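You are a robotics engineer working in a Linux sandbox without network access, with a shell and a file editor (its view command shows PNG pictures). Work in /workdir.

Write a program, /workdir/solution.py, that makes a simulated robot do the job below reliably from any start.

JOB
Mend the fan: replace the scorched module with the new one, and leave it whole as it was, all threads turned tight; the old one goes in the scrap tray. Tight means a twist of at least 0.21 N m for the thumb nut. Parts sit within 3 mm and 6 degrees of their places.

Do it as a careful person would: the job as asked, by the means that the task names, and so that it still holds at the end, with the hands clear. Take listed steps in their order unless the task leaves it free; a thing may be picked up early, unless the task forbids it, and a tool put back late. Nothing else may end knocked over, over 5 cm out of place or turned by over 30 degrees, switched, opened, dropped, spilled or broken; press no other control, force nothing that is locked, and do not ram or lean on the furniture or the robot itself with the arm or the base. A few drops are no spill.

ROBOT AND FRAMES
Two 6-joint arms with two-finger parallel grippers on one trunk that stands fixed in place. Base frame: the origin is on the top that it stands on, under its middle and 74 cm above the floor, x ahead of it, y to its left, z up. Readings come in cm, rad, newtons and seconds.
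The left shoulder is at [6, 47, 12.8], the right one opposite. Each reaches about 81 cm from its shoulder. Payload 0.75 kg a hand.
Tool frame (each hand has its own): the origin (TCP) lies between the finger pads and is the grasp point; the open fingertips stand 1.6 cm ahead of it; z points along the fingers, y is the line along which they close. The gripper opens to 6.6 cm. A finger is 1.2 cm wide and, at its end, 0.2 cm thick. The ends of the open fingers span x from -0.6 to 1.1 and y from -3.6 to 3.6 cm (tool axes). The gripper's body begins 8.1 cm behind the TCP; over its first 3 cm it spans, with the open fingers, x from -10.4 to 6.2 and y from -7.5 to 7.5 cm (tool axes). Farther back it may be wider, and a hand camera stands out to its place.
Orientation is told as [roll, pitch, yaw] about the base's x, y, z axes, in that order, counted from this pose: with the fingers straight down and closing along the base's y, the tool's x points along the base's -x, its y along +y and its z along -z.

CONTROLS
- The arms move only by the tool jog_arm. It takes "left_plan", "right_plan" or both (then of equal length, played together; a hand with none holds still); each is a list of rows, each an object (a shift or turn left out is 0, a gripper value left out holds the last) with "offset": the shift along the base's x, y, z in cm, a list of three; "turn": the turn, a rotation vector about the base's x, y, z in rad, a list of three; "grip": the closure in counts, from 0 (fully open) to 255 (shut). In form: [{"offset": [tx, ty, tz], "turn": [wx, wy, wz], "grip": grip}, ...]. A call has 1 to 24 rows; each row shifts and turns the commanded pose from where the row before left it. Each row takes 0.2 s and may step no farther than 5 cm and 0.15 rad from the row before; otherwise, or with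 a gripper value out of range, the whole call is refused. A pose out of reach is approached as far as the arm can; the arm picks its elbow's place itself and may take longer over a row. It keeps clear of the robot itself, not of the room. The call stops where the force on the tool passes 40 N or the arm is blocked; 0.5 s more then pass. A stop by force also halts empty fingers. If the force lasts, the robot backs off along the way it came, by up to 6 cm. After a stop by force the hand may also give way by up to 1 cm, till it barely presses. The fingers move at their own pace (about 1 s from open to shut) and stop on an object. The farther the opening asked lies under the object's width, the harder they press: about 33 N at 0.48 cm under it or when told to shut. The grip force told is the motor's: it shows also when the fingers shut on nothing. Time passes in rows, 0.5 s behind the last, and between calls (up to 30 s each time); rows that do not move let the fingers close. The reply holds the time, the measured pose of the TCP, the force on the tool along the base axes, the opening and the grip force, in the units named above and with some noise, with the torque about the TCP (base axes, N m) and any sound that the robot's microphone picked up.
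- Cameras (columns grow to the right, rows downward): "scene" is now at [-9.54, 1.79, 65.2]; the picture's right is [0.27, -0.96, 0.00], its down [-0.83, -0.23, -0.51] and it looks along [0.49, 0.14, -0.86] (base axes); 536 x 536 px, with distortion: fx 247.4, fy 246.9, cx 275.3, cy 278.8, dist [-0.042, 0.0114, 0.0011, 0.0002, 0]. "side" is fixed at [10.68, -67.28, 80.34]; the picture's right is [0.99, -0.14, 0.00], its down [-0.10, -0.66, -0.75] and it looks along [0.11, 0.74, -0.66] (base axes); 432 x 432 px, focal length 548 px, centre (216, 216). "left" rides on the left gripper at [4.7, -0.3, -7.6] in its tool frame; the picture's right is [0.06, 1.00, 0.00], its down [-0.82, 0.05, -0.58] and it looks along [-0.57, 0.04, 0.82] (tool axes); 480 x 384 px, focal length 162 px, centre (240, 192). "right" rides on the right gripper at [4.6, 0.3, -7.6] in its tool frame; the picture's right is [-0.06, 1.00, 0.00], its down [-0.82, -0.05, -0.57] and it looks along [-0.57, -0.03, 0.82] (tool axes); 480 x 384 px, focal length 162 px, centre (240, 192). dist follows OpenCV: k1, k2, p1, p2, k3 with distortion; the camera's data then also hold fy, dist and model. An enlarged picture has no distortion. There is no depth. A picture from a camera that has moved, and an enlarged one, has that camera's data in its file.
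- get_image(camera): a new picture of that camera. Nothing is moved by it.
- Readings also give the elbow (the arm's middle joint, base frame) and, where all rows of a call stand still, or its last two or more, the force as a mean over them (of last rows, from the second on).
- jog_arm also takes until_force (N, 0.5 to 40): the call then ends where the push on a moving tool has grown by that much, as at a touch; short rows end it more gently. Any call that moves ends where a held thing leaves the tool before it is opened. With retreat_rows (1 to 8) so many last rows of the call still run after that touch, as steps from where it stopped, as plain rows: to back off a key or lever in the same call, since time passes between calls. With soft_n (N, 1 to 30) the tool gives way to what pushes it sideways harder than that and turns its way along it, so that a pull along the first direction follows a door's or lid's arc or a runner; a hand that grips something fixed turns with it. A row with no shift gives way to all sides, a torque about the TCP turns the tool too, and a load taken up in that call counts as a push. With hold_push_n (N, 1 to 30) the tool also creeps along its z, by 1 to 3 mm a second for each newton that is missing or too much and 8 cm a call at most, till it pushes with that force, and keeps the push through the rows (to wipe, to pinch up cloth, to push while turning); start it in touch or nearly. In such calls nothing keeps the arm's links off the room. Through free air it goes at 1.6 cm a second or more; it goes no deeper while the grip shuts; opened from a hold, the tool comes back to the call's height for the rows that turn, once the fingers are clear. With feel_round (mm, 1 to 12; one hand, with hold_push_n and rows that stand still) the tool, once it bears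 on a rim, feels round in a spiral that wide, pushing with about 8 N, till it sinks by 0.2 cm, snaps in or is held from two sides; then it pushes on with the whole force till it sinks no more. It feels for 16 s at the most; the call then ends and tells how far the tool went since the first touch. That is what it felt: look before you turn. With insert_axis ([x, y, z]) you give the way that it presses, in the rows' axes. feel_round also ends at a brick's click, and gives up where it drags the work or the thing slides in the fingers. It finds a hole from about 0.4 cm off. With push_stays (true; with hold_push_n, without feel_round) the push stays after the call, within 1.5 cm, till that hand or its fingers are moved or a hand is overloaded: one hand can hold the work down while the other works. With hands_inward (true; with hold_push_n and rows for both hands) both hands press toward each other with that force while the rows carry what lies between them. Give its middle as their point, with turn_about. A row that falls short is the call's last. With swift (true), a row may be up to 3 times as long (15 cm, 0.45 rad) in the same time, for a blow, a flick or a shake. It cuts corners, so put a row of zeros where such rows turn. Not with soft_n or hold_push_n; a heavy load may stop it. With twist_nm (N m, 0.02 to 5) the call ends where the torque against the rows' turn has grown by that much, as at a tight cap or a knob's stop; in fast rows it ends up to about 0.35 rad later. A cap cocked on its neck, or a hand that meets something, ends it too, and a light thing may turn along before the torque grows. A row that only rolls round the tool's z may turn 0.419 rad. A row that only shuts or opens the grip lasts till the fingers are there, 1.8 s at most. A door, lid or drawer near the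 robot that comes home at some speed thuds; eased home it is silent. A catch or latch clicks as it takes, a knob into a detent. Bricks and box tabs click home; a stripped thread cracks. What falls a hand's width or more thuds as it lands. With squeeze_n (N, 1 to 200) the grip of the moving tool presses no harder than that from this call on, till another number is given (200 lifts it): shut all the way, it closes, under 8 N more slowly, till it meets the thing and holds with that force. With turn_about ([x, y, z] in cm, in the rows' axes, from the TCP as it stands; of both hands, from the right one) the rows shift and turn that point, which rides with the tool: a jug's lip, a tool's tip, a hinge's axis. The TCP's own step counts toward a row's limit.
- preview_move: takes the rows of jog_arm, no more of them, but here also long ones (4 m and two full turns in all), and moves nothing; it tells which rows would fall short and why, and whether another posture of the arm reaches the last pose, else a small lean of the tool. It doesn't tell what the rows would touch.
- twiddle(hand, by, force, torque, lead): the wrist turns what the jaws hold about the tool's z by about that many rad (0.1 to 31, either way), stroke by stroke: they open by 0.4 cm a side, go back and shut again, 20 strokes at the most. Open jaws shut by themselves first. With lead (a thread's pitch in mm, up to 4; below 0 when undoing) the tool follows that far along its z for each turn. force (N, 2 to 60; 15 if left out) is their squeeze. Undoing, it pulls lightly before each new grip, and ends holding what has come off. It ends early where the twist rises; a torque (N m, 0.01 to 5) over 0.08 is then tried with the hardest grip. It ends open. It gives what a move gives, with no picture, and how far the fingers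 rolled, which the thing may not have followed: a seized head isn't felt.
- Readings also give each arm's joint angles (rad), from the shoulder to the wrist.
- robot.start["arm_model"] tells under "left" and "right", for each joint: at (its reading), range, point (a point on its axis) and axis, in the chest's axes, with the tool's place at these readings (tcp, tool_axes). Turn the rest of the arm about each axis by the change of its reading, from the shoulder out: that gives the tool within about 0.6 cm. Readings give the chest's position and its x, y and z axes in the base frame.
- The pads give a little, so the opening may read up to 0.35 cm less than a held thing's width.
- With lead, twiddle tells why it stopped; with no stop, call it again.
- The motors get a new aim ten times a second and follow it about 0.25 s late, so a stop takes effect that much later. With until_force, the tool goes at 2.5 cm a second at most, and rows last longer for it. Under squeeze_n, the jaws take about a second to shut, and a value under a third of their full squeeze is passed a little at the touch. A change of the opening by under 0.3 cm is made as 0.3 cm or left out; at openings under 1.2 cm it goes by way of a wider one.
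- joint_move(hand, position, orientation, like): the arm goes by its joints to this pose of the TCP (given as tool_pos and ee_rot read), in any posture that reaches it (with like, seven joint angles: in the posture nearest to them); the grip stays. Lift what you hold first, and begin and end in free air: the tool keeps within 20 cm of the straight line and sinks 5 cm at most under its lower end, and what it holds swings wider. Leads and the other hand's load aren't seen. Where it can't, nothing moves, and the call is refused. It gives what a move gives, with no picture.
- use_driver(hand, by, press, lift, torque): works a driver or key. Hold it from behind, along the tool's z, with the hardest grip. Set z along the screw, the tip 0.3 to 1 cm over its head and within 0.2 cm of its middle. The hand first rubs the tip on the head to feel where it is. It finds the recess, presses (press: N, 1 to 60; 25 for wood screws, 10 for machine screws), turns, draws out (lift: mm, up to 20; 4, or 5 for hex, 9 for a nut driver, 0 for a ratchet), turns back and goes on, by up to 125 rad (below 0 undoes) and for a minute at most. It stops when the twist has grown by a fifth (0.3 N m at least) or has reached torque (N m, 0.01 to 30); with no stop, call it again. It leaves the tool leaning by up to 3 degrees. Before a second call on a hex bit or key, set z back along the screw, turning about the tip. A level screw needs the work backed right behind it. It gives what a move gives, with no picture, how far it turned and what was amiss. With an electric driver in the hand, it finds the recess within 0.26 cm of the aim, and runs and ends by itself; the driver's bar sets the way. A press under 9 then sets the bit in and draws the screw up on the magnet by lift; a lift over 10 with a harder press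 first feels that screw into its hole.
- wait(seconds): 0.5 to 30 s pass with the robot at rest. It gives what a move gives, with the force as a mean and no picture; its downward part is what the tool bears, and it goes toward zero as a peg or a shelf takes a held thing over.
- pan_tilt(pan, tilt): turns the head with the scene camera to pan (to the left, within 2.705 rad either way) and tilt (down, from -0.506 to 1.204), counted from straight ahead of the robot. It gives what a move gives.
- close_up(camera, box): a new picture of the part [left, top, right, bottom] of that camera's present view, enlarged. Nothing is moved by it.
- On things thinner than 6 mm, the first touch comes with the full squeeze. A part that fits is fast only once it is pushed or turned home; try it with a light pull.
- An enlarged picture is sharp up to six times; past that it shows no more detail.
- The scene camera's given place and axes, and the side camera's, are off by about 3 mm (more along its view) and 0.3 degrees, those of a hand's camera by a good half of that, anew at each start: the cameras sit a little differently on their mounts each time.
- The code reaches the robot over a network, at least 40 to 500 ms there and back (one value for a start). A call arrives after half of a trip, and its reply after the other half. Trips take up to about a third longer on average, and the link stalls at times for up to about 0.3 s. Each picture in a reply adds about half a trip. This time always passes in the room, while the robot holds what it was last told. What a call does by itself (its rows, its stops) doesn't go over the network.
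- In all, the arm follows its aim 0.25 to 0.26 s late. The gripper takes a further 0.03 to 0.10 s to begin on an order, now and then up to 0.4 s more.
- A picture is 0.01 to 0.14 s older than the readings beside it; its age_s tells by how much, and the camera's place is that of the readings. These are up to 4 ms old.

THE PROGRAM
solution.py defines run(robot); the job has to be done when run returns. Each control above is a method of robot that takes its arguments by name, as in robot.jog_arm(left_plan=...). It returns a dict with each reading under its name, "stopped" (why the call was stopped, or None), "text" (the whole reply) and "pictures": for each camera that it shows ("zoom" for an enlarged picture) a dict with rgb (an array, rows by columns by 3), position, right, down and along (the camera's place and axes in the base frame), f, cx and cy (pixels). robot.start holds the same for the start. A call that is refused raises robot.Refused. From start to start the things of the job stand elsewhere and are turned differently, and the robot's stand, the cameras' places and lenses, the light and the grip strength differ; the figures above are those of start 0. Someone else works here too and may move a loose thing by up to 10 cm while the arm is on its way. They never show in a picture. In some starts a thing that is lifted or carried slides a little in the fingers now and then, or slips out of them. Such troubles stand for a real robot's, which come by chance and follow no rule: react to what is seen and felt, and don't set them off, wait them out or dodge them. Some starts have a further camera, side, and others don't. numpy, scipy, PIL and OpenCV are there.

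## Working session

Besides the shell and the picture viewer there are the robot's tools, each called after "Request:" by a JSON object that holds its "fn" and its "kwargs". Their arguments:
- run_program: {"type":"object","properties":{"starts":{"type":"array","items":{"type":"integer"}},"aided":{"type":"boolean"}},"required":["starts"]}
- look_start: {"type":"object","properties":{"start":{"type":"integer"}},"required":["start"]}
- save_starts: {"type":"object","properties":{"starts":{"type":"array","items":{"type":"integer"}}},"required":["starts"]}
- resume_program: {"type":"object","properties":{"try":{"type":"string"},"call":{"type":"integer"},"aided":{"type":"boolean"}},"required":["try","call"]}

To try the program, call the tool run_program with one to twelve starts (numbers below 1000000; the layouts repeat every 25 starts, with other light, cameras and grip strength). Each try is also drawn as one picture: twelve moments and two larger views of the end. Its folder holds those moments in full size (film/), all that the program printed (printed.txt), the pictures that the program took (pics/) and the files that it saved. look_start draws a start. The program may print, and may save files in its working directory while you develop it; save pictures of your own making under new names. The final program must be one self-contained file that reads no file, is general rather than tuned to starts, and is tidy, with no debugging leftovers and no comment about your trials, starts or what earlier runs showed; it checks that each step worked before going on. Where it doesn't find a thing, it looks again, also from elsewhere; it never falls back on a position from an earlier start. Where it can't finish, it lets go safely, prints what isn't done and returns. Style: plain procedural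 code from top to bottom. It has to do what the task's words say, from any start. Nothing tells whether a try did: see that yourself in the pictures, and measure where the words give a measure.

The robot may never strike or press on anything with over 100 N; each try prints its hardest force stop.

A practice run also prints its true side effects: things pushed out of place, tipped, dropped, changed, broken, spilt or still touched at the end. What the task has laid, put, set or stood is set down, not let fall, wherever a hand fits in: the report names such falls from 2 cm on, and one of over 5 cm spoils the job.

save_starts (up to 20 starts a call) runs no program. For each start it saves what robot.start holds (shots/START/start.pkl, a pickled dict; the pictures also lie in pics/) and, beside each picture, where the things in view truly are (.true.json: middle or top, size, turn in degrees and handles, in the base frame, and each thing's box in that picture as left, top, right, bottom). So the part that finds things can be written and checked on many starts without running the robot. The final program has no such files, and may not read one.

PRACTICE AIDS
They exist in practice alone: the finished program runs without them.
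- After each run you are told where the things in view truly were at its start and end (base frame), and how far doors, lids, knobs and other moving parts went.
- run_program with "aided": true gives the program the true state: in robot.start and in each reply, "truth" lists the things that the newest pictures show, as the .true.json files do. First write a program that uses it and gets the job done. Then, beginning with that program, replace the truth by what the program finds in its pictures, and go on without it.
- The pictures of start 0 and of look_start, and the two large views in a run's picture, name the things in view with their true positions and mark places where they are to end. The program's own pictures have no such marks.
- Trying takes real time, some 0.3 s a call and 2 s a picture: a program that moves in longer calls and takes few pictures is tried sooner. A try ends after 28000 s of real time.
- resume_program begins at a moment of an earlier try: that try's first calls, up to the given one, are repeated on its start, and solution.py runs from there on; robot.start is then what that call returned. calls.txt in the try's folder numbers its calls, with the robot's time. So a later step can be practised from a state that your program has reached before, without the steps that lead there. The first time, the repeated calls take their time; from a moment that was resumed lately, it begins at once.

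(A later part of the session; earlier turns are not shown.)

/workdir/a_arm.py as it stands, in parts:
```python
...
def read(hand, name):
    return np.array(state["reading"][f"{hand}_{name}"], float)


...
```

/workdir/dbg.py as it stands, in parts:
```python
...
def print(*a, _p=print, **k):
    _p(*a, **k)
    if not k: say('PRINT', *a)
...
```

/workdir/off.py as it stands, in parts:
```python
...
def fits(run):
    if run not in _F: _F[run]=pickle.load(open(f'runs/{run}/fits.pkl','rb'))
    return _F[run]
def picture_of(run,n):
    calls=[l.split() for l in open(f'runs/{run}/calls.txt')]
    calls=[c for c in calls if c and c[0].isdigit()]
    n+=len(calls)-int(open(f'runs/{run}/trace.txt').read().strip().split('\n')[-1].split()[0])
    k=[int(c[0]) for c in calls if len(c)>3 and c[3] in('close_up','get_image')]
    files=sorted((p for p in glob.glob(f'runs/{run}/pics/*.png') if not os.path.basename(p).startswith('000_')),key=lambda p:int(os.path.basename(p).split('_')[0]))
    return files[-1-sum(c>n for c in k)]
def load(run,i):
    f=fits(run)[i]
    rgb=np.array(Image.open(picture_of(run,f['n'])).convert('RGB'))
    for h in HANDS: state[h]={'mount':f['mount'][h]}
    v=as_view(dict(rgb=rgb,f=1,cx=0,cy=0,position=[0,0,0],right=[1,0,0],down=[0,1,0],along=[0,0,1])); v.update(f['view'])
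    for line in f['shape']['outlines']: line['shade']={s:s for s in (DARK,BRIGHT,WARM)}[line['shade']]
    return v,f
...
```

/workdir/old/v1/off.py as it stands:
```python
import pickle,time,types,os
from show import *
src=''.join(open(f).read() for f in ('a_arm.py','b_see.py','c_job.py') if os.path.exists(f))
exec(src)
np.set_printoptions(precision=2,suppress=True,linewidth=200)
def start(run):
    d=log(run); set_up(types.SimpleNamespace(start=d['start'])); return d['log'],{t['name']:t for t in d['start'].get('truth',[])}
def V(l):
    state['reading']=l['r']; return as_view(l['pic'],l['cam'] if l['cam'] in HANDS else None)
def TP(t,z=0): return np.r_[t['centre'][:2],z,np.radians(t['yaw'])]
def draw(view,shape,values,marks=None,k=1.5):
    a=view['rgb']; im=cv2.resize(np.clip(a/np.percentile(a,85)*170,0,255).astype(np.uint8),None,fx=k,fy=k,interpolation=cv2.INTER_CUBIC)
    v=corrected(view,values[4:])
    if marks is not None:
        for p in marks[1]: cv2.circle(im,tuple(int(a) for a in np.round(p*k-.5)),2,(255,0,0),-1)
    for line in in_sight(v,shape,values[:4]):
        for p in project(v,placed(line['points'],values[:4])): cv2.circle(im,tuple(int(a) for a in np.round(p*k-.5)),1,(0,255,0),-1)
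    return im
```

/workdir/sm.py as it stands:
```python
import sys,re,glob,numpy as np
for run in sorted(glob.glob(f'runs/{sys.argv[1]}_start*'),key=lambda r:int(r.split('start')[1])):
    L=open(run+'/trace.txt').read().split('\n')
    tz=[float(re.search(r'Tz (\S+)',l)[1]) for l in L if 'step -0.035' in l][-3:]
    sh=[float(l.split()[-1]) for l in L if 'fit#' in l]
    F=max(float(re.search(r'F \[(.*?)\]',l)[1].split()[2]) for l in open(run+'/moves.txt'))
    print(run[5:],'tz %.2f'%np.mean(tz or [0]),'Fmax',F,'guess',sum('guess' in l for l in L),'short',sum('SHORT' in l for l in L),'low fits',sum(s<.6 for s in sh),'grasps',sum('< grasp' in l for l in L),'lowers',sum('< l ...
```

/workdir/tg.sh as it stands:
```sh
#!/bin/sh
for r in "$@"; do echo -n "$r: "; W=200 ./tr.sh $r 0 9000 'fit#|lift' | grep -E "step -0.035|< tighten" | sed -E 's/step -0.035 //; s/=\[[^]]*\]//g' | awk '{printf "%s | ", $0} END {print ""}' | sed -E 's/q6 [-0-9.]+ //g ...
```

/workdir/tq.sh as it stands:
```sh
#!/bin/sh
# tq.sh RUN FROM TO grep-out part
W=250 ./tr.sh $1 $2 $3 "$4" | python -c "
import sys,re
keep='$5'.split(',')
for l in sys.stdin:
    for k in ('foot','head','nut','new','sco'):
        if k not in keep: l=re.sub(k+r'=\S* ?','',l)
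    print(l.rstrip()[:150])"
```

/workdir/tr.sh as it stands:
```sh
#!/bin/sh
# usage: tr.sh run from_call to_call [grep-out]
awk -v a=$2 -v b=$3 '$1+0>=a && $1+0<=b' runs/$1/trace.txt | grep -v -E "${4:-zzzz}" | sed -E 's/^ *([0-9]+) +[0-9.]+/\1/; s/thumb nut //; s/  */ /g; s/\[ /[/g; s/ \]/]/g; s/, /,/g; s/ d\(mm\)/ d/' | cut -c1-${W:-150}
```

Request:
{"fn": "run_program", "kwargs": {"starts": [1031,1032,1033,1034,1035,1036,1037,1038,1039,1040], "aided": true}}

```text
start 1031: the program ran to its end; ended at 1055 s after 759 calls; force stops 0; side effects: none; picture: runs/037_start1031/film.png
truly, at the start (base frame, cm): stove fan foot middle [28.4, 11.3, 6.1], turned -118.0 degrees; new module middle [14.3, 11.0, 1.7], turned -147.0 degrees; stove fan head middle [26.9, 12.1, 9.0], turned -118.0 degrees; thumb nut middle [28.4, 11.3, 12.0], turned -118.0 degrees; scorched module middle [28.4, 11.3, 6.5], turned -118.0 degrees; scrap top [29.9, 35.4, 0.4], turned -106.0 degrees; scrap tray middle [29.9, 35.4, 1.1], turned -106.0 degrees; left curio cabinet left door middle [50.7, -62.7, 26.0], turned to 0.0 degrees (shut 0.0, open 100.0); green swivel arm middle [49.1, 42.1, 1.2], turned -45.0 degrees; model truck middle [55.5, -52.7, 56.4], turned -65.0 degrees; model car middle [55.5, -52.7, 9.0], turned 120.0 degrees; left cabinet fifth shelf left car front wheel middle [58.0, -58.0, 54.4], turned to -0.0 degrees (shut 0.0, open 360.0); blue swivel arm middle [55.5, 48.4, 1.2], turned -45.0 degrees; module rest middle [14.3, 11.0, 0.7], turned -147.0 degrees; tower knob middle [48.7, 61.0, 1.2], turned -135.0 degrees
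truly, at the end (base frame, cm): stove fan foot middle [27.6, 12.2, 6.1], turned -120.0 degrees; new module middle [27.6, 12.2, 6.5], turned 150.0 degrees; stove fan head middle [26.0, 13.1, 9.0], turned -120.0 degrees; thumb nut middle [27.6, 12.2, 12.0], turned 79.0 degrees; scorched module middle [29.9, 35.4, 0.7], turned -16.0 degrees; scrap top [29.8, 35.2, 0.4], turned -106.0 degrees; left curio cabinet left door middle [50.7, -62.7, 26.0], turned to 0.0 degrees (shut 0.0, open 100.0); scrap tray middle [29.8, 35.2, 1.1], turned -106.0 degrees; green swivel arm middle [49.1, 42.1, 1.2], turned -45.0 degrees; model truck middle [55.5, -52.7, 56.4], turned -65.0 degrees; model car middle [55.5, -52.7, 9.0], turned 120.0 degrees; left cabinet fifth shelf left car front wheel middle [58.0, -58.0, 54.4], turned to -0.0 degrees (shut 0.0, open 360.0); tower knob middle [48.7, 61.0, 1.2], turned -135.0 degrees; blue swivel arm middle [55.5, 48.4, 1.2], turned -45.0 degrees; dog biscuit middle [53.7, 65.1, 0.8], turned -135.0 degrees
truly, parts that move: left curio cabinet left door turns from 0 (shut) to 100 (open) degrees: 0 at the start, 0 to 0 on the way, 0 at the end; left cabinet fifth shelf left car front wheel turns from 0 (shut) to 360 (open) degrees: -0 at the start, -0 to -0 on the way, -0 at the end

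start 1032: the program ran to its end; ended at 974 s after 778 calls; force stops 0; side effects: none; picture: runs/037_start1032/film.png
truly, at the start (base frame, cm): stove fan foot middle [22.8, 7.6, 6.1], turned -165.0 degrees; new module middle [9.3, 12.3, 1.7], turned -145.0 degrees; stove fan head middle [22.4, 9.3, 9.0], turned -165.0 degrees; thumb nut middle [22.8, 7.6, 12.0], turned -165.0 degrees; scrap top [26.3, 35.7, 0.4], turned -137.0 degrees; green swivel arm middle [49.1, 42.1, 1.2], turned -45.0 degrees; blue swivel arm middle [55.5, 48.4, 1.2], turned -45.0 degrees; scrap tray middle [26.3, 35.7, 1.1], turned -137.0 degrees; tower knob middle [48.7, 61.0, 1.2], turned -135.0 degrees; left curio cabinet left door middle [50.7, -62.7, 26.0], turned to 0.0 degrees (shut 0.0, open 100.0); dog biscuit middle [53.7, 65.1, 0.8], turned -135.0 degrees; treat tower board middle [71.1, 63.3, 6.4], turned -135.0 degrees; stove fan leaflet middle [38.4, -4.9, 13.3], turned -134.0 degrees
truly, at the end (base frame, cm): stove fan foot middle [22.5, 8.3, 6.1], turned -173.0 degrees; new module middle [22.5, 8.3, 6.5], turned -83.0 degrees; stove fan head middle [22.4, 10.0, 9.0], turned -173.0 degrees; thumb nut middle [22.5, 8.3, 12.0], turned -48.0 degrees; scorched module middle [26.4, 35.6, 0.7], turned 132.0 degrees; scrap top [26.3, 35.6, 0.4], turned -137.0 degrees; left curio cabinet left door middle [50.7, -62.7, 26.0], turned to 0.0 degrees (shut 0.0, open 100.0); scrap tray middle [26.3, 35.6, 1.1], turned -137.0 degrees; green swivel arm middle [49.1, 42.1, 1.2], turned -45.0 degrees; tower knob middle [48.7, 61.0, 1.2], turned -135.0 degrees; blue swivel arm middle [55.5, 48.4, 1.2], turned -45.0 degrees; dog biscuit middle [53.7, 65.1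, 0.8], turned -135.0 degrees; stove fan leaflet middle [38.4, -4.9, 13.3], turned -134.0 degrees
truly, parts that move: left curio cabinet left door turns from 0 (shut) to 100 (open) degrees: 0 at the start, 0 to 0 on the way, 0 at the end

start 1033: the program ran to its end; ended at 967 s after 735 calls; force stops 0; side effects: none; picture: runs/037_start1033/film.png
truly, at the start (base frame, cm): stove fan foot middle [22.6, 15.4, 6.1], turned -132.0 degrees; new module middle [5.6, 10.9, 1.7], turned -144.0 degrees; stove fan head middle [21.3, 16.6, 9.0], turned -132.0 degrees; thumb nut middle [22.6, 15.4, 12.0], turned -132.0 degrees; scorched module middle [22.6, 15.4, 6.5], turned -132.0 degrees; scrap top [36.4, 27.6, 0.4], turned -174.0 degrees; left curio cabinet left door middle [50.7, -62.7, 26.0], turned to 0.0 degrees (shut 0.0, open 100.0); scrap tray middle [36.4, 27.6, 1.1], turned -174.0 degrees; green swivel arm middle [49.1, 42.1, 1.2], turned -45.0 degrees; stove fan leaflet middle [24.1, -9.0, 13.3], turned -136.0 degrees
truly, at the end (base frame, cm): stove fan foot middle [22.5, 16.1, 6.1], turned -136.0 degrees; new module middle [22.4, 16.1, 6.5], turned 134.0 degrees; stove fan head middle [21.2, 17.3, 9.0], turned -136.0 degrees; thumb nut middle [22.5, 16.1, 12.0], turned 29.0 degrees; scorched module middle [35.8, 27.5, 0.7], turned -84.0 degrees; scrap top [35.7, 27.5, 0.4], turned -174.0 degrees; left curio cabinet left door middle [50.7, -62.7, 26.0], turned to 0.0 degrees (shut 0.0, open 100.0); scrap tray middle [35.7, 27.5, 1.1], turned -174.0 degrees; green swivel arm middle [49.1, 42.1, 1.2], turned -45.0 degrees; tower knob middle [48.7, 61.0, 1.2], turned -135.0 degrees; blue swivel arm middle [55.5, 48.4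, 1.2], turned -45.0 degrees; stove fan leaflet middle [24.1, -9.0, 13.3], turned -136.0 degrees; dog biscuit middle [53.7, 65.1, 0.8], turned -135.0 degrees
truly, parts that move: left curio cabinet left door turns from 0 (shut) to 100 (open) degrees: 0 at the start, 0 to 0 on the way, 0 at the end

start 1034: the program ran to its end; ended at 920 s after 760 calls; force stops 0; side effects: none; picture: runs/037_start1034/film.png
truly, at the start (base frame, cm): stove fan foot middle [25.6, 9.6, 6.1], turned -148.0 degrees; new module middle [7.6, 11.1, 1.7], turned -158.0 degrees; stove fan head middle [24.7, 11.1, 9.0], turned -148.0 degrees; thumb nut middle [25.6, 9.6, 12.0], turned -148.0 degrees; scrap top [20.3, 28.9, 0.4], turned -118.0 degrees; left curio cabinet left door middle [50.7, -62.7, 26.0], turned to 0.0 degrees (shut 0.0, open 100.0); scrap tray middle [20.3, 28.9, 1.1], turned -118.0 degrees; green swivel arm middle [49.1, 42.1, 1.2], turned -45.0 degrees; stove fan leaflet middle [36.3, -7.8, 13.3], turned -133.0 degrees; module rest middle [7.6, 11.1, 0.7], turned -158.0 degrees
truly, at the end (base frame, cm): stove fan foot middle [25.5, 9.9, 6.1], turned -150.0 degrees; new module middle [25.6, 9.9, 6.5], turned 120.0 degrees; stove fan head middle [24.6, 11.4, 9.0], turned -149.0 degrees; thumb nut middle [25.5, 9.9, 12.0], turned -25.0 degrees; scorched module middle [20.2, 28.5, 0.7], turned -28.0 degrees; scrap top [20.1, 28.4, 0.4], turned -118.0 degrees; left curio cabinet left door middle [50.7, -62.7, 26.0], turned to 0.0 degrees (shut 0.0, open 100.0); scrap tray middle [20.1, 28.4, 1.1], turned -118.0 degrees; green swivel arm middle [49.1, 42.1, 1.2], turned -45.0 degrees; tower knob middle [48.7, 61.0, 1.2], turned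 -135.0 degrees; blue swivel arm middle [55.5, 48.4, 1.2], turned -45.0 degrees; stove fan leaflet middle [36.3, -7.8, 13.3], turned -133.0 degrees; dog biscuit middle [53.7, 65.1, 0.8], turned -135.0 degrees
truly, parts that move: left curio cabinet left door turns from 0 (shut) to 100 (open) degrees: 0 at the start, 0 to 0 on the way, 0 at the end

start 1035: the program ran to its end; ended at 1632 s after 1044 calls; force stops 0; side effects: none; picture: runs/037_start1035/film.png
truly, at the start (base frame, cm): stove fan foot middle [23.8, 13.4, 6.1], turned -144.0 degrees; new module middle [1.1, 11.6, 1.7], turned -144.0 degrees; stove fan head middle [22.8, 14.8, 9.0], turned -144.0 degrees; thumb nut middle [23.8, 13.4, 12.0], turned -144.0 degrees; scrap top [10.9, 23.4, 0.4], turned 71.0 degrees; left curio cabinet left door middle [50.7, -62.7, 26.0], turned to 0.0 degrees (shut 0.0, open 100.0); green swivel arm middle [49.1, 42.1, 1.2], turned -45.0 degrees; scrap tray middle [10.9, 23.4, 1.1], turned 71.0 degrees; blue swivel arm middle [55.5, 48.4, 1.2], turned -45.0 degrees; tower knob middle [48.7, 61.0, 1.2], turned -135.0 degrees
truly, at the end (base frame, cm): stove fan foot middle [23.3, 13.7, 6.1], turned -146.0 degrees; new module middle [23.3, 13.7, 6.5], turned 124.0 degrees; stove fan head middle [22.3, 15.1, 9.0], turned -146.0 degrees; thumb nut middle [23.3, 13.7, 12.0], turned 141.0 degrees; scorched module middle [11.0, 23.9, 0.7], turned -20.0 degrees; scrap top [11.1, 24.1, 0.4], turned 71.0 degrees; left curio cabinet left door middle [50.7, -62.7, 26.0], turned to 0.0 degrees (shut 0.0, open 100.0); green swivel arm middle [49.1, 42.1, 1.2], turned -45.0 degrees; tower knob middle [48.7, 61.0, 1.2], turned -135.0 degrees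; blue swivel arm middle [55.5, 48.4, 1.2], turned -45.0 degrees; scrap tray middle [11.1, 24.1, 1.1], turned 71.0 degrees; dog biscuit middle [53.7, 65.1, 0.8], turned -135.0 degrees
truly, parts that move: left curio cabinet left door turns from 0 (shut) to 100 (open) degrees: 0 at the start, 0 to 0 on the way, 0 at the end
Trouble: stopped in row 5 (left hand): the held thing left the tool; the commanded pose is now the measured one
Trouble: stopped in row 4 (left hand): the held thing left the tool; the commanded pose is now the measured one

start 1036: the program ran to its end; ended at 868 s after 756 calls; force stops 0; side effects: none; picture: runs/037_start1036/film.png
truly, at the start (base frame, cm): stove fan foot middle [10.9, 28.7, 6.1], turned 174.0 degrees; new module middle [1.2, 17.2, 1.7], turned -155.0 degrees; stove fan head middle [11.1, 30.4, 9.0], turned 174.0 degrees; thumb nut middle [10.9, 28.7, 12.0], turned 174.0 degrees; scorched module middle [10.9, 28.7, 6.5], turned 174.0 degrees; scrap top [29.6, 17.4, 0.4], turned 169.0 degrees; left curio cabinet left door middle [50.7, -62.7, 26.0], turned to 0.0 degrees (shut 0.0, open 100.0); green swivel arm middle [49.1, 42.1, 1.2], turned -45.0 degrees; blue swivel arm middle [55.5, 48.4, 1.2], turned -45.0 degrees; scrap tray middle [29.6, 17.4, 1.1], turned 169.0 degrees; tower knob middle [48.7, 61.0, 1.2], turned -135.0 degrees; dog biscuit middle [53.7, 65.1, 0.8], turned -135.0 degrees
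truly, at the end (base frame, cm): stove fan foot middle [10.8, 29.1, 6.1], turned 172.0 degrees; new module middle [10.8, 29.2, 6.5], turned -98.0 degrees; stove fan head middle [11.1, 30.9, 9.0], turned 172.0 degrees; thumb nut middle [10.8, 29.1, 12.0], turned -65.0 degrees; scorched module middle [29.8, 17.3, 0.7], turned 81.0 degrees; scrap top [29.6, 17.4, 0.4], turned 169.0 degrees; left curio cabinet left door middle [50.7, -62.7, 26.0], turned to 0.0 degrees (shut 0.0, open 100.0); green swivel arm middle [49.1, 42.1, 1.2], turned -45.0 degrees; tower knob middle [48.7, 61.0, 1.2], turned -135.0 degrees; scrap tray middle [29.6, 17.4, 1.1], turned 169.0 degrees; blue swivel arm middle [55.5, 48.4, 1.2], turned -45.0 degrees; dog biscuit middle [53.7, 65.1, 0.8], turned -135.0 degrees
truly, parts that move: left curio cabinet left door turns from 0 (shut) to 100 (open) degrees: 0 at the start, 0 to 0 on the way, 0 at the end

start 1037: the program ran to its end; ended at 1055 s after 744 calls; force stops 0; side effects: none; picture: runs/037_start1037/film.png
truly, at the start (base frame, cm): stove fan foot middle [27.7, 14.7, 6.1], turned -88.0 degrees; new module middle [10.2, 6.2, 1.7], turned -131.0 degrees; stove fan head middle [26.0, 14.7, 9.0], turned -88.0 degrees; thumb nut middle [27.7, 14.7, 12.0], turned -88.0 degrees; scrap top [12.1, 28.2, 0.4], turned -165.0 degrees; left curio cabinet left door middle [50.7, -62.7, 26.0], turned to 0.0 degrees (shut 0.0, open 100.0); green swivel arm middle [49.1, 42.1, 1.2], turned -45.0 degrees; scrap tray middle [12.1, 28.2, 1.1], turned -165.0 degrees; blue swivel arm middle [55.5, 48.4, 1.2], turned -45.0 degrees; stove fan leaflet middle [39.4, -1.4, 13.3], turned -134.0 degrees; tower knob middle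 [48.7, 61.0, 1.2], turned -135.0 degrees
truly, at the end (base frame, cm): stove fan foot middle [27.0, 15.7, 6.1], turned -91.0 degrees; new module middle [27.0, 15.7, 6.5], turned 179.0 degrees; stove fan head middle [25.3, 15.7, 9.0], turned -91.0 degrees; thumb nut middle [27.0, 15.7, 12.0], turned 21.0 degrees; scorched module middle [12.0, 27.9, 0.7], turned -76.0 degrees; scrap top [12.1, 28.2, 0.4], turned -165.0 degrees; left curio cabinet left door middle [50.7, -62.7, 26.0], turned to 0.0 degrees (shut 0.0, open 100.0); green swivel arm middle [49.1, 42.1, 1.2], turned -45.0 degrees; scrap tray middle [12.1, 28.2, 1.1], turned -165.0 degrees; tower knob middle [48.7, 61.0, 1.2], turned -135.0 degrees; blue swivel arm middle [55.5, 48.4, 1.2], turned -45.0 degrees; dog biscuit middle [53.7, 65.1, 0.8], turned -135.0 degrees
truly, parts that move: left curio cabinet left door turns from 0 (shut) to 100 (open) degrees: 0 at the start, 0 to 0 on the way, 0 at the end

start 1038: the program ran to its end; ended at 886 s after 735 calls; force stops 0; side effects: none; picture: runs/037_start1038/film.png
truly, at the start (base frame, cm): stove fan foot middle [28.3, 15.4, 6.1], turned -117.0 degrees; new module middle [11.2, 7.4, 1.7], turned -117.0 degrees; stove fan head middle [26.7, 16.2, 9.0], turned -117.0 degrees; thumb nut middle [28.3, 15.4, 12.0], turned -117.0 degrees; scrap top [15.4, 27.3, 0.4], turned 92.0 degrees; left curio cabinet left door middle [50.7, -62.7, 26.0], turned to 0.0 degrees (shut 0.0, open 100.0); scrap tray middle [15.4, 27.3, 1.1], turned 92.0 degrees; green swivel arm middle [49.1, 42.1, 1.2], turned -45.0 degrees; stove fan leaflet middle [33.3, -10.0, 13.3], turned -134.0 degrees; module rest middle [11.2, 7.4, 0.7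], turned -117.0 degrees
truly, at the end (base frame, cm): stove fan foot middle [27.5, 16.1, 6.1], turned -118.0 degrees; new module middle [27.5, 16.1, 6.5], turned 152.0 degrees; stove fan head middle [25.9, 16.9, 9.0], turned -118.0 degrees; thumb nut middle [27.5, 16.1, 12.0], turned 64.0 degrees; scorched module middle [15.8, 26.8, 0.7], turned 2.0 degrees; scrap top [15.5, 27.1, 0.4], turned 92.0 degrees; left curio cabinet left door middle [50.7, -62.7, 26.0], turned to 0.0 degrees (shut 0.0, open 100.0); green swivel arm middle [49.1, 42.1, 1.2], turned -45.0 degrees; scrap tray middle [15.5, 27.1, 1.1], turned 92.0 degrees; tower knob middle [48.7, 61.0, 1.2], turned -135.0 degrees; blue swivel arm middle [55.5, 48.4, 1.2], turned -45.0 degrees; stove fan leaflet middle [33.3, -10.0, 13.3], turned -134.0 degrees; dog biscuit middle [53.7, 65.1, 0.8], turned -135.0 degrees
truly, parts that move: left curio cabinet left door turns from 0 (shut) to 100 (open) degrees: 0 at the start, 0 to 0 on the way, 0 at the end

start 1039: the program ran to its end; ended at 861 s after 706 calls; force stops 0; side effects: none; picture: runs/037_start1039/film.png
truly, at the start (base frame, cm): stove fan foot middle [19.8, 16.3, 6.1], turned -107.0 degrees; new module middle [7.2, 6.9, 1.7], turned -125.0 degrees; stove fan head middle [18.1, 16.8, 9.0], turned -107.0 degrees; thumb nut middle [19.8, 16.3, 12.0], turned -107.0 degrees; scrap top [25.1, 35.0, 0.4], turned -158.0 degrees; left curio cabinet left door middle [50.7, -62.7, 26.0], turned to 0.0 degrees (shut 0.0, open 100.0); scrap tray middle [25.1, 35.0, 1.1], turned -158.0 degrees; green swivel arm middle [49.1, 42.1, 1.2], turned -45.0 degrees; blue swivel arm middle [55.5, 48.4, 1.2], turned -45.0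 degrees; stove fan leaflet middle [29.6, -5.9, 13.3], turned -146.0 degrees
truly, at the end (base frame, cm): stove fan foot middle [19.6, 17.3, 6.1], turned -108.0 degrees; new module middle [19.6, 17.3, 6.5], turned 72.0 degrees; stove fan head middle [18.0, 17.8, 9.0], turned -107.0 degrees; thumb nut middle [19.6, 17.3, 12.0], turned -3.0 degrees; scorched module middle [24.6, 34.8, 0.7], turned -68.0 degrees; scrap top [24.5, 34.7, 0.4], turned -158.0 degrees; left curio cabinet left door middle [50.7, -62.7, 26.0], turned to 0.0 degrees (shut 0.0, open 100.0); scrap tray middle [24.5, 34.7, 1.1], turned -158.0 degrees; green swivel arm middle [49.1, 42.1, 1.2], turned -45.0 degrees; tower knob middle [48.7, 61.0, 1.2], turned -135.0 degrees; blue swivel arm middle [55.5, 48.4, 1.2], turned -45.0 degrees; stove fan leaflet middle [29.6, -5.9, 13.3], turned -146.0 degrees; dog biscuit middle [53.7, 65.1, 0.8], turned -135.0 degrees
truly, parts that move: left curio cabinet left door turns from 0 (shut) to 100 (open) degrees: 0 at the start, 0 to 0 on the way, 0 at the end

start 1040: the program ran to its end; ended at 867 s after 725 calls; force stops 0; side effects: none; picture: runs/037_start1040/film.png
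truly, at the start (base frame, cm): stove fan foot middle [23.4, 9.4, 6.1], turned 174.0 degrees; new module middle [8.9, 4.3, 1.7], turned -168.0 degrees; stove fan head middle [23.6, 11.2, 9.0], turned 174.0 degrees; thumb nut middle [23.4, 9.4, 12.0], turned 174.0 degrees; scrap top [23.1, 33.1, 0.4], turned -132.0 degrees; scrap tray middle [23.1, 33.1, 1.1], turned -132.0 degrees; green swivel arm middle [49.1, 42.1, 1.2], turned -45.0 degrees; left curio cabinet left door middle [50.7, -62.7, 26.0], turned to 0.0 degrees (shut 0.0, open 100.0); blue swivel arm middle [55.5, 48.4, 1.2], turned -45.0 degrees; tower knob middle [48.7, 61.0, 1.2], turned -135.0 degrees; stove fan leaflet middle [33.2, -9.4, 13.3], turned -139.0 degrees; dog biscuit middle [53.7, 65.1, 0.8], turned -135.0 degrees
truly, at the end (base frame, cm): stove fan foot middle [23.4, 9.9, 6.1], turned 173.0 degrees; new module middle [23.4, 9.9, 6.5], turned 173.0 degrees; stove fan head middle [23.7, 11.7, 9.0], turned 173.0 degrees; thumb nut middle [23.4, 9.9, 12.0], turned -74.0 degrees; scorched module middle [23.4, 32.9, 0.7], turned 137.0 degrees; scrap top [23.3, 32.9, 0.4], turned -132.0 degrees; left curio cabinet left door middle [50.7, -62.7, 26.0], turned to 0.0 degrees (shut 0.0, open 100.0); scrap tray middle [23.3, 32.9, 1.1], turned -132.0 degrees; green swivel arm middle [49.1, 42.1, 1.2], turned -45.0 degrees; tower knob middle [48.7, 61.0, 1.2], turned -135.0 degrees; blue swivel arm middle [55.5, 48.4, 1.2], turned -45.0 degrees; stove fan leaflet middle [33.2, -9.4, 13.3], turned -139.0 degrees; dog biscuit middle [53.7, 65.1, 0.8], turned -135.0 degrees
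truly, parts that move: left curio cabinet left door turns from 0 (shut) to 100 (open) degrees: 0 at the start, 0 to 0 on the way, 0 at the end
```

```bash
cd /workdir; python sm.py 037; grep -h END runs/037_*/trace.txt | grep -c 'T[0-9]'; ./tq.sh 037_start1035 0 2000 'lift|fit#|lower|step|bear|turn_nut|grasp' nut,head | grep -A14 PRINT | cut -c1-130 | head -50
```

```text
037_start1031 tz 0.33 Fmax 17.0 guess 4 short 0 low fits 2 grasps 22 lowers 18 []
037_start1032 tz 0.44 Fmax 18.1 guess 3 short 0 low fits 0 grasps 24 lowers 17 []
037_start1033 tz 0.39 Fmax 15.8 guess 3 short 0 low fits 0 grasps 22 lowers 17 []
037_start1034 tz 0.42 Fmax 19.3 guess 3 short 0 low fits 0 grasps 22 lowers 17 []
037_start1035 tz 0.38 Fmax 18.3 guess 7 short 0 low fits 2 grasps 28 lowers 28 ['584', '788']
037_start1036 tz 0.38 Fmax 18.1 guess 3 short 0 low fits 0 grasps 22 lowers 17 []
037_start1037 tz 0.35 Fmax 24.0 guess 3 short 0 low fits 0 grasps 22 lowers 17 []
037_start1038 tz 0.41 Fmax 22.2 guess 3 short 0 low fits 0 grasps 22 lowers 17 []
037_start1039 tz 0.39 Fmax 19.8 guess 3 short 0 low fits 0 grasps 22 lowers 23 []
037_start1040 tz 0.40 Fmax 23.9 guess 3 short 0 low fits 0 grasps 22 lowers 17 []
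0
584 PRINT Trouble: stopped in row 5 (left hand): the held thing left the tool; the commanded pose is now the measured one
584 > recover
595 > locate thumb nut
600 search scene [33.92 28.92] 13.0
600 guess [36.92 32.82 0. 0.12] head=[22.6,14.4,9.0]/-143.0 nut=[36.3,32.9,0.8]/-116.0T180
604 < shows_top False
605 < locate head=[22.6,14.4,9.0]/-143.0 nut=[36.3,32.9,0.8]/-116.0T180
605 < recover head=[22.6,14.4,9.0]/-143.0 nut=[36.3,32.9,0.8]/-116.0T180
610 < free_spot [38.75 56.51 0. 0.28]
610 > take thumb nut
633 < take head=[22.6,14.4,9.0]/-143.0 nut=[36.3,33.0,2.6]/-114.0T180
633 > set_down
653 < lies_at True
653 < set_down head=[22.6,14.4,9.0]/-143.0 nut=[38.7,56.4,0.8]/-141.0T180
665 > roll_over thumb nut
--
788 PRINT Trouble: stopped in row 4 (left hand): the held thing left the tool; the commanded pose is now the measured one
788 > recover
802 > locate thumb nut
807 search scene [38.92 56.48] 13.0
807 guess [39.52 56.78 0. 0.12] head=[22.6,14.4,9.0]/-143.0 nut=[38.8,56.4,0.8]/-146.0
811 < shows_top True
811 < locate head=[22.6,14.4,9.0]/-143.0 nut=[38.8,56.4,0.8]/-146.0
811 < recover head=[22.6,14.4,9.0]/-143.0 nut=[38.8,56.4,0.8]/-146.0
811 > take thumb nut
825 < take head=[22.6,14.4,9.0]/-143.0 nut=[38.8,56.3,2.3]/-146.0
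825 > put_on_stud
852 < lies_at True
852 < put_on_stud head=[22.5,14.5,9.0]/-143.0 nut=[23.6,13.1,12.6]/153.0
852 > screw_down thumb nut
1001 STOP jog_arm stopped in row 3 (left hand): the torque grew by the amount asked; the commanded pose is now the measured one
```

```bash
cd /workdir && python - <<'E'
import json,glob
seen=set()
for f in sorted(glob.glob('shots/*/pics/*.true.json')):
    for t in json.load(open(f))['things']:
        if t['name'] in('module rest','new module','scorched module','stove fan foot','stove fan leaflet') and t['name'] not in seen:
            seen.add(t['name']); print(f[6:9],{k:v for k,v in t.items() if k!='box'})
E
./tq.sh 037_start1038 0 2000 'lift|lower|step|bear|turn_nut' new,foot | grep -A14 -E "> take (new|scorched)" | grep -E "fit#|take" | cut -c1-100 | head -20
```

```text
0/p {'name': 'stove fan foot', 'centre': [30.6, 17.6, 6.1], 'size': [12.4, 8.4, 12.2], 'yaw': -104.0, 'tilt': 0, 'foot_top_z': [0.0, 12.2]}
0/p {'name': 'new module', 'centre': [13.4, 6.2, 1.7], 'size': [4.4, 4.4, 0.6], 'yaw': -118.0, 'tilt': 0, 'foot_top_z': [1.4, 2.0]}
0/p {'name': 'stove fan leaflet', 'centre': [36.7, -8.6, 13.3], 'size': [42.0, 19.3, 26.5], 'yaw': -134.0, 'tilt': 0, 'foot_top_z': [0.0, 26.5]}
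1/p {'name': 'scorched module', 'centre': [16.2, 19.7, 6.5], 'size': [4.4, 4.4, 0.6], 'yaw': -87.0, 'tilt': 0, 'foot_top_z': [6.2, 6.8]}
24/ {'name': 'module rest', 'centre': [10.0, 7.0, 0.7], 'size': [2.8, 7.0, 1.4], 'yaw': -138.0, 'tilt': 0, 'foot_top_z': [0.0, 1.4]}
279 > take scorched module
286 fit#23 2 at [28.07 14.91 0.04] d [1.69 -0.69 -1.08] dyaw 0.2 tilt [0.01 0.07] sc 0.97 sh 0.96
288 fit#24 2 at [28.06 14.85 0.09] d [-0.11 -0.54 0.52] dyaw -0.1 tilt [-0.19 0.11] sc 0.98 sh 0.91
291 fit#25 2 at [28.04 14.82 0.08] d [-0.29 -0.32 -0.11] dyaw 0.0 tilt [-0.32 0.24] sc 0.96 sh 0.91
315 < take foot=[28.1,15.5,6.1]/-115.0 new=[11.2,7.4,1.7]/-117.0
324 fit#26 1 at [-0.05 0.01 -1.18] d [-0.54 0.12 0.76] dyaw 0.2 tilt [0. 0.36] sc 0.94 sh 1.00
325 fit#27 2 at [15.3 26.65 0.11] d [-1.22 -16.22 1.12] dyaw -2.7 tilt [0. 0.] sc 0.79 sh 0.96
334 fit#28 1 at [-0.06 0.01 -1.18] d [-0.01 -0.02 -0.02] dyaw -0.0 tilt [0.01 0.42] sc 0.93 sh 1.00
335 fit#29 2 at [15.32 26.62 0.11] d [0.15 -0.28 0.01] dyaw -0.0 tilt [-0. 0.] sc 0.77 sh 0.96
338 fit#30 1 at [-0.06 0. -1.17] d [-0.03 -0.08 0.08] dyaw -0.0 tilt [0.01 0.34] sc 0.76 sh 1.00
353 fit#31 1 at [15.65 26.11 0.54] d [3.35 -5.17 0.01] dyaw 0.3 tilt [-0. 0.01] sc 0.80 sh 0.98
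353 > take new module
358 fit#32 2 at [10.82 6.65 0.26] d [-4.06 -18.3 2.59] dyaw -3.0 tilt [0.09 -0.09] sc 0.98 sh 1.00
362 fit#33 2 at [10.76 6.61 0.28] d [-0.55 -0.38 0.26] dyaw -0.0 tilt [0.01 0.02] sc 0.98 sh 1.00
365 fit#34 2 at [10.73 6.59 0.2] d [-0.32 -0.15 -0.85] dyaw 0.0 tilt [0.07 0.05] sc 0.96 sh 1.00
372 fit#35 2 at [10.71 6.56 0.21] d [-0.27 -0.37 0.06] dyaw -0.1 tilt [0.11 0.15] sc 0.95 sh 1.00
382 < take foot=[28.1,15.5,6.1]/-115.0 new=[11.2,7.4,3.9]/-117.0
387 fit#36 1 at [0.01 0.01 -1.3] d [0.13 0.06 0.43] dyaw -0.2 tilt [0. 0.49] sc 0.98 sh 1.00
388 fit#37 1 at [28.04 14.89 -0.02] d [0.03 0.68 -1.02] dyaw 0.2 tilt [0. -0.] sc 1.00 sh 0.94
393 fit#38 1 at [0.01 0.01 -1.3] d [-0. 0.01 0.02] dyaw 0.0 tilt [0.01 0.49] sc 0.98 sh 1.00
```

```bash
cd /workdir && python - <<'E'
exec(open('/workdir/off.py').read().split("if __name__")[0])
ims=[]
for i in (23,24,33,34,38):
    a=np.array(Image.open(picture_of('037_start1038',fits('037_start1038')[i]['n'])).convert('RGB'))
    ims.append(cv2.resize((np.clip(a/np.percentile(a,97),0,1)**.7*245).astype(np.uint8),(400,320)))
Image.fromarray(np.hstack(ims)).save('v/m.png')
E
```

```text
(no output)
```

View /workdir/v/m.png

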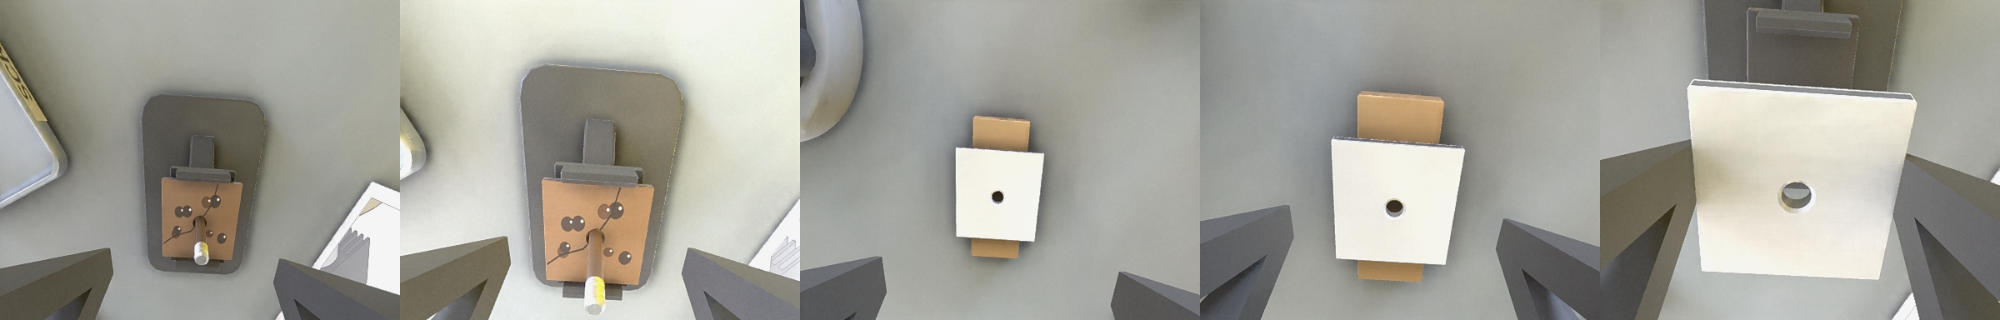

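```bash
cd /workdir && grep -h SOUND runs/037_*/trace.txt | cut -c1-200 | head -5; ./tq.sh 037_start1031 0 2000 'lift|lower|step|bear|turn_nut' none | grep -B3 -A6 -E "sh 0\.[0-5]" | cut -c1-110 | head -24; ./tg.sh 037_start1031; ./tq.sh 037_start1039 350 480 'fit#|step|bear|turn_nut' new | cut -c1-120 | head -30
```

```text
479 < put_on_stud
479 > take thumb nut
485 fit#47 1 at [6.2 19.93 -0.05] d [-0.67 -2.53 -0.64] dyaw 2.2 tilt [-0.01 0.02] sc 1.00 sh 1.00
488 fit#48 1 at [6.25 19.49 -0.05] d [0.5 -4.49 0.06] dyaw 0.0 tilt [0.01 -0.01] sc 0.00 sh 0.47
491 fit#49 1 at [6.25 19.56 0.21] d [0.45 -3.71 2.64] dyaw -0.1 tilt [0.02 -0.01] sc 0.00 sh 0.50
496 search scene [6.2 19.93] 13.0
496 guess [0.08 19.16 0. -1.45]
501 fit#50 1 at [0.21 18.94 -0.04] d [1.28 -2.21 -0.41] dyaw 2.2 tilt [-0.02 0.01] sc 1.00 sh 1.00
504 fit#51 1 at [0.19 18.91 -0.09] d [-0.18 -0.29 -0.49] dyaw -0.0 tilt [-0.01 0.02] sc 1.00 sh 0.97
507 fit#52 1 at [0.23 18.87 -0.08] d [0.4 -0.38 0.07] dyaw -0.0 tilt [0.01 -0.] sc 1.00 sh 1.00
514 fit#53 1 at [0.19 18.87 -0.08] d [-0.33 -0.02 0.03] dyaw -0.0 tilt [0.04 -0.02] sc 1.00 sh 1.00
037_start1031: 0.2(13) 0.24(12) 0.23(13) 0.32(11) 0.32(12) 0.34(10) 0.33(16) 0.32(13) 0.3(10) 0.1(13) 0.16(9) 0.2(11) 0.28(8) 0.29(9) 0.33(9) 0.38(13) 745 < tighten True 
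356 < lower left 0.06 side [-0.37 0.26] tcp [19.24 15.97 9.41] F [0.1 -0.8 3.7] Tz -0.05
364 < lower left 1.05 side [0.33 -0.74] tcp [19.31 15.87 8.] F [1.7 -2.2 3.3] Tz 0.04
368 < lift side [-1.2 -0.1] tcp [19.21 15.82 10.62] F [0.4 -1.1 -6.8] Tz -0.02
369 < lies_at True
369 < put_on_stud new=[19.7,16.4,6.5]/73.0
369 > take fan head
383 < grasp fan head w 5.34 tcp [28.7 53.97 4.13] F [7.7 2.1 -0.5] Tz 0.05
386 < lift side [-0.36 0.64] tcp [28.66 53.98 5.55] F [1.2 0.6 -9.1] Tz 0.02
386 < take new=[19.7,16.4,6.5]/73.0
386 > put_on_stud
404 < lower left 0.04 side [-0.2 -0.65] tcp [19.29 15.81 15.77] F [0. 0.6 1.] Tz 0.0
412 < lower left 0.03 side [-0.3 -0.15] tcp [19.28 15.86 12.76] F [-0.3 -1.1 1.7] Tz 0.04
422 < lower left 0.74 side [0.8 -0.25] tcp [19.39 15.85 11.07] F [0.2 -1.1 1.1] Tz -0.03
426 < lift side [-0.3 -0.1] tcp [19.34 15.8 13.66] F [1.9 -2.1 -5.] Tz 0.0
427 < lies_at True
427 < put_on_stud new=[19.7,16.4,6.5]/73.0
427 > take thumb nut
446 < grasp w 2.94 tcp [-2.21 24.55 2.33] F [2.3 6.7 1.] Tz 0.05
449 < lift side [-0.86 0.83] tcp [-2.36 24.76 3.79] F [0.9 -0.4 -7.8] Tz 0.02
449 < take new=[19.7,16.4,6.5]/73.0
449 > put_on_stud
464 < lower left -0.05 side [-0.91 -0.07] tcp [19.22 15.95 14.47] F [4.1 -9.1 0.7] Tz -0.03
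464 < lower left -1.65 side [-0.91 -0.07] tcp [19.22 15.95 14.47] F [4.1 -9.1 0.7] Tz -0.03
468 < lower left 0.29 side [-0.61 -0.37] tcp [19.25 15.92 14.01] F [-3.8 5.2 1.4] Tz -0.02
471 < lift side [0.39 -0.67] tcp [19.35 15.89 15.39] F [1.1 -0.1 -6.] Tz 0.04
```

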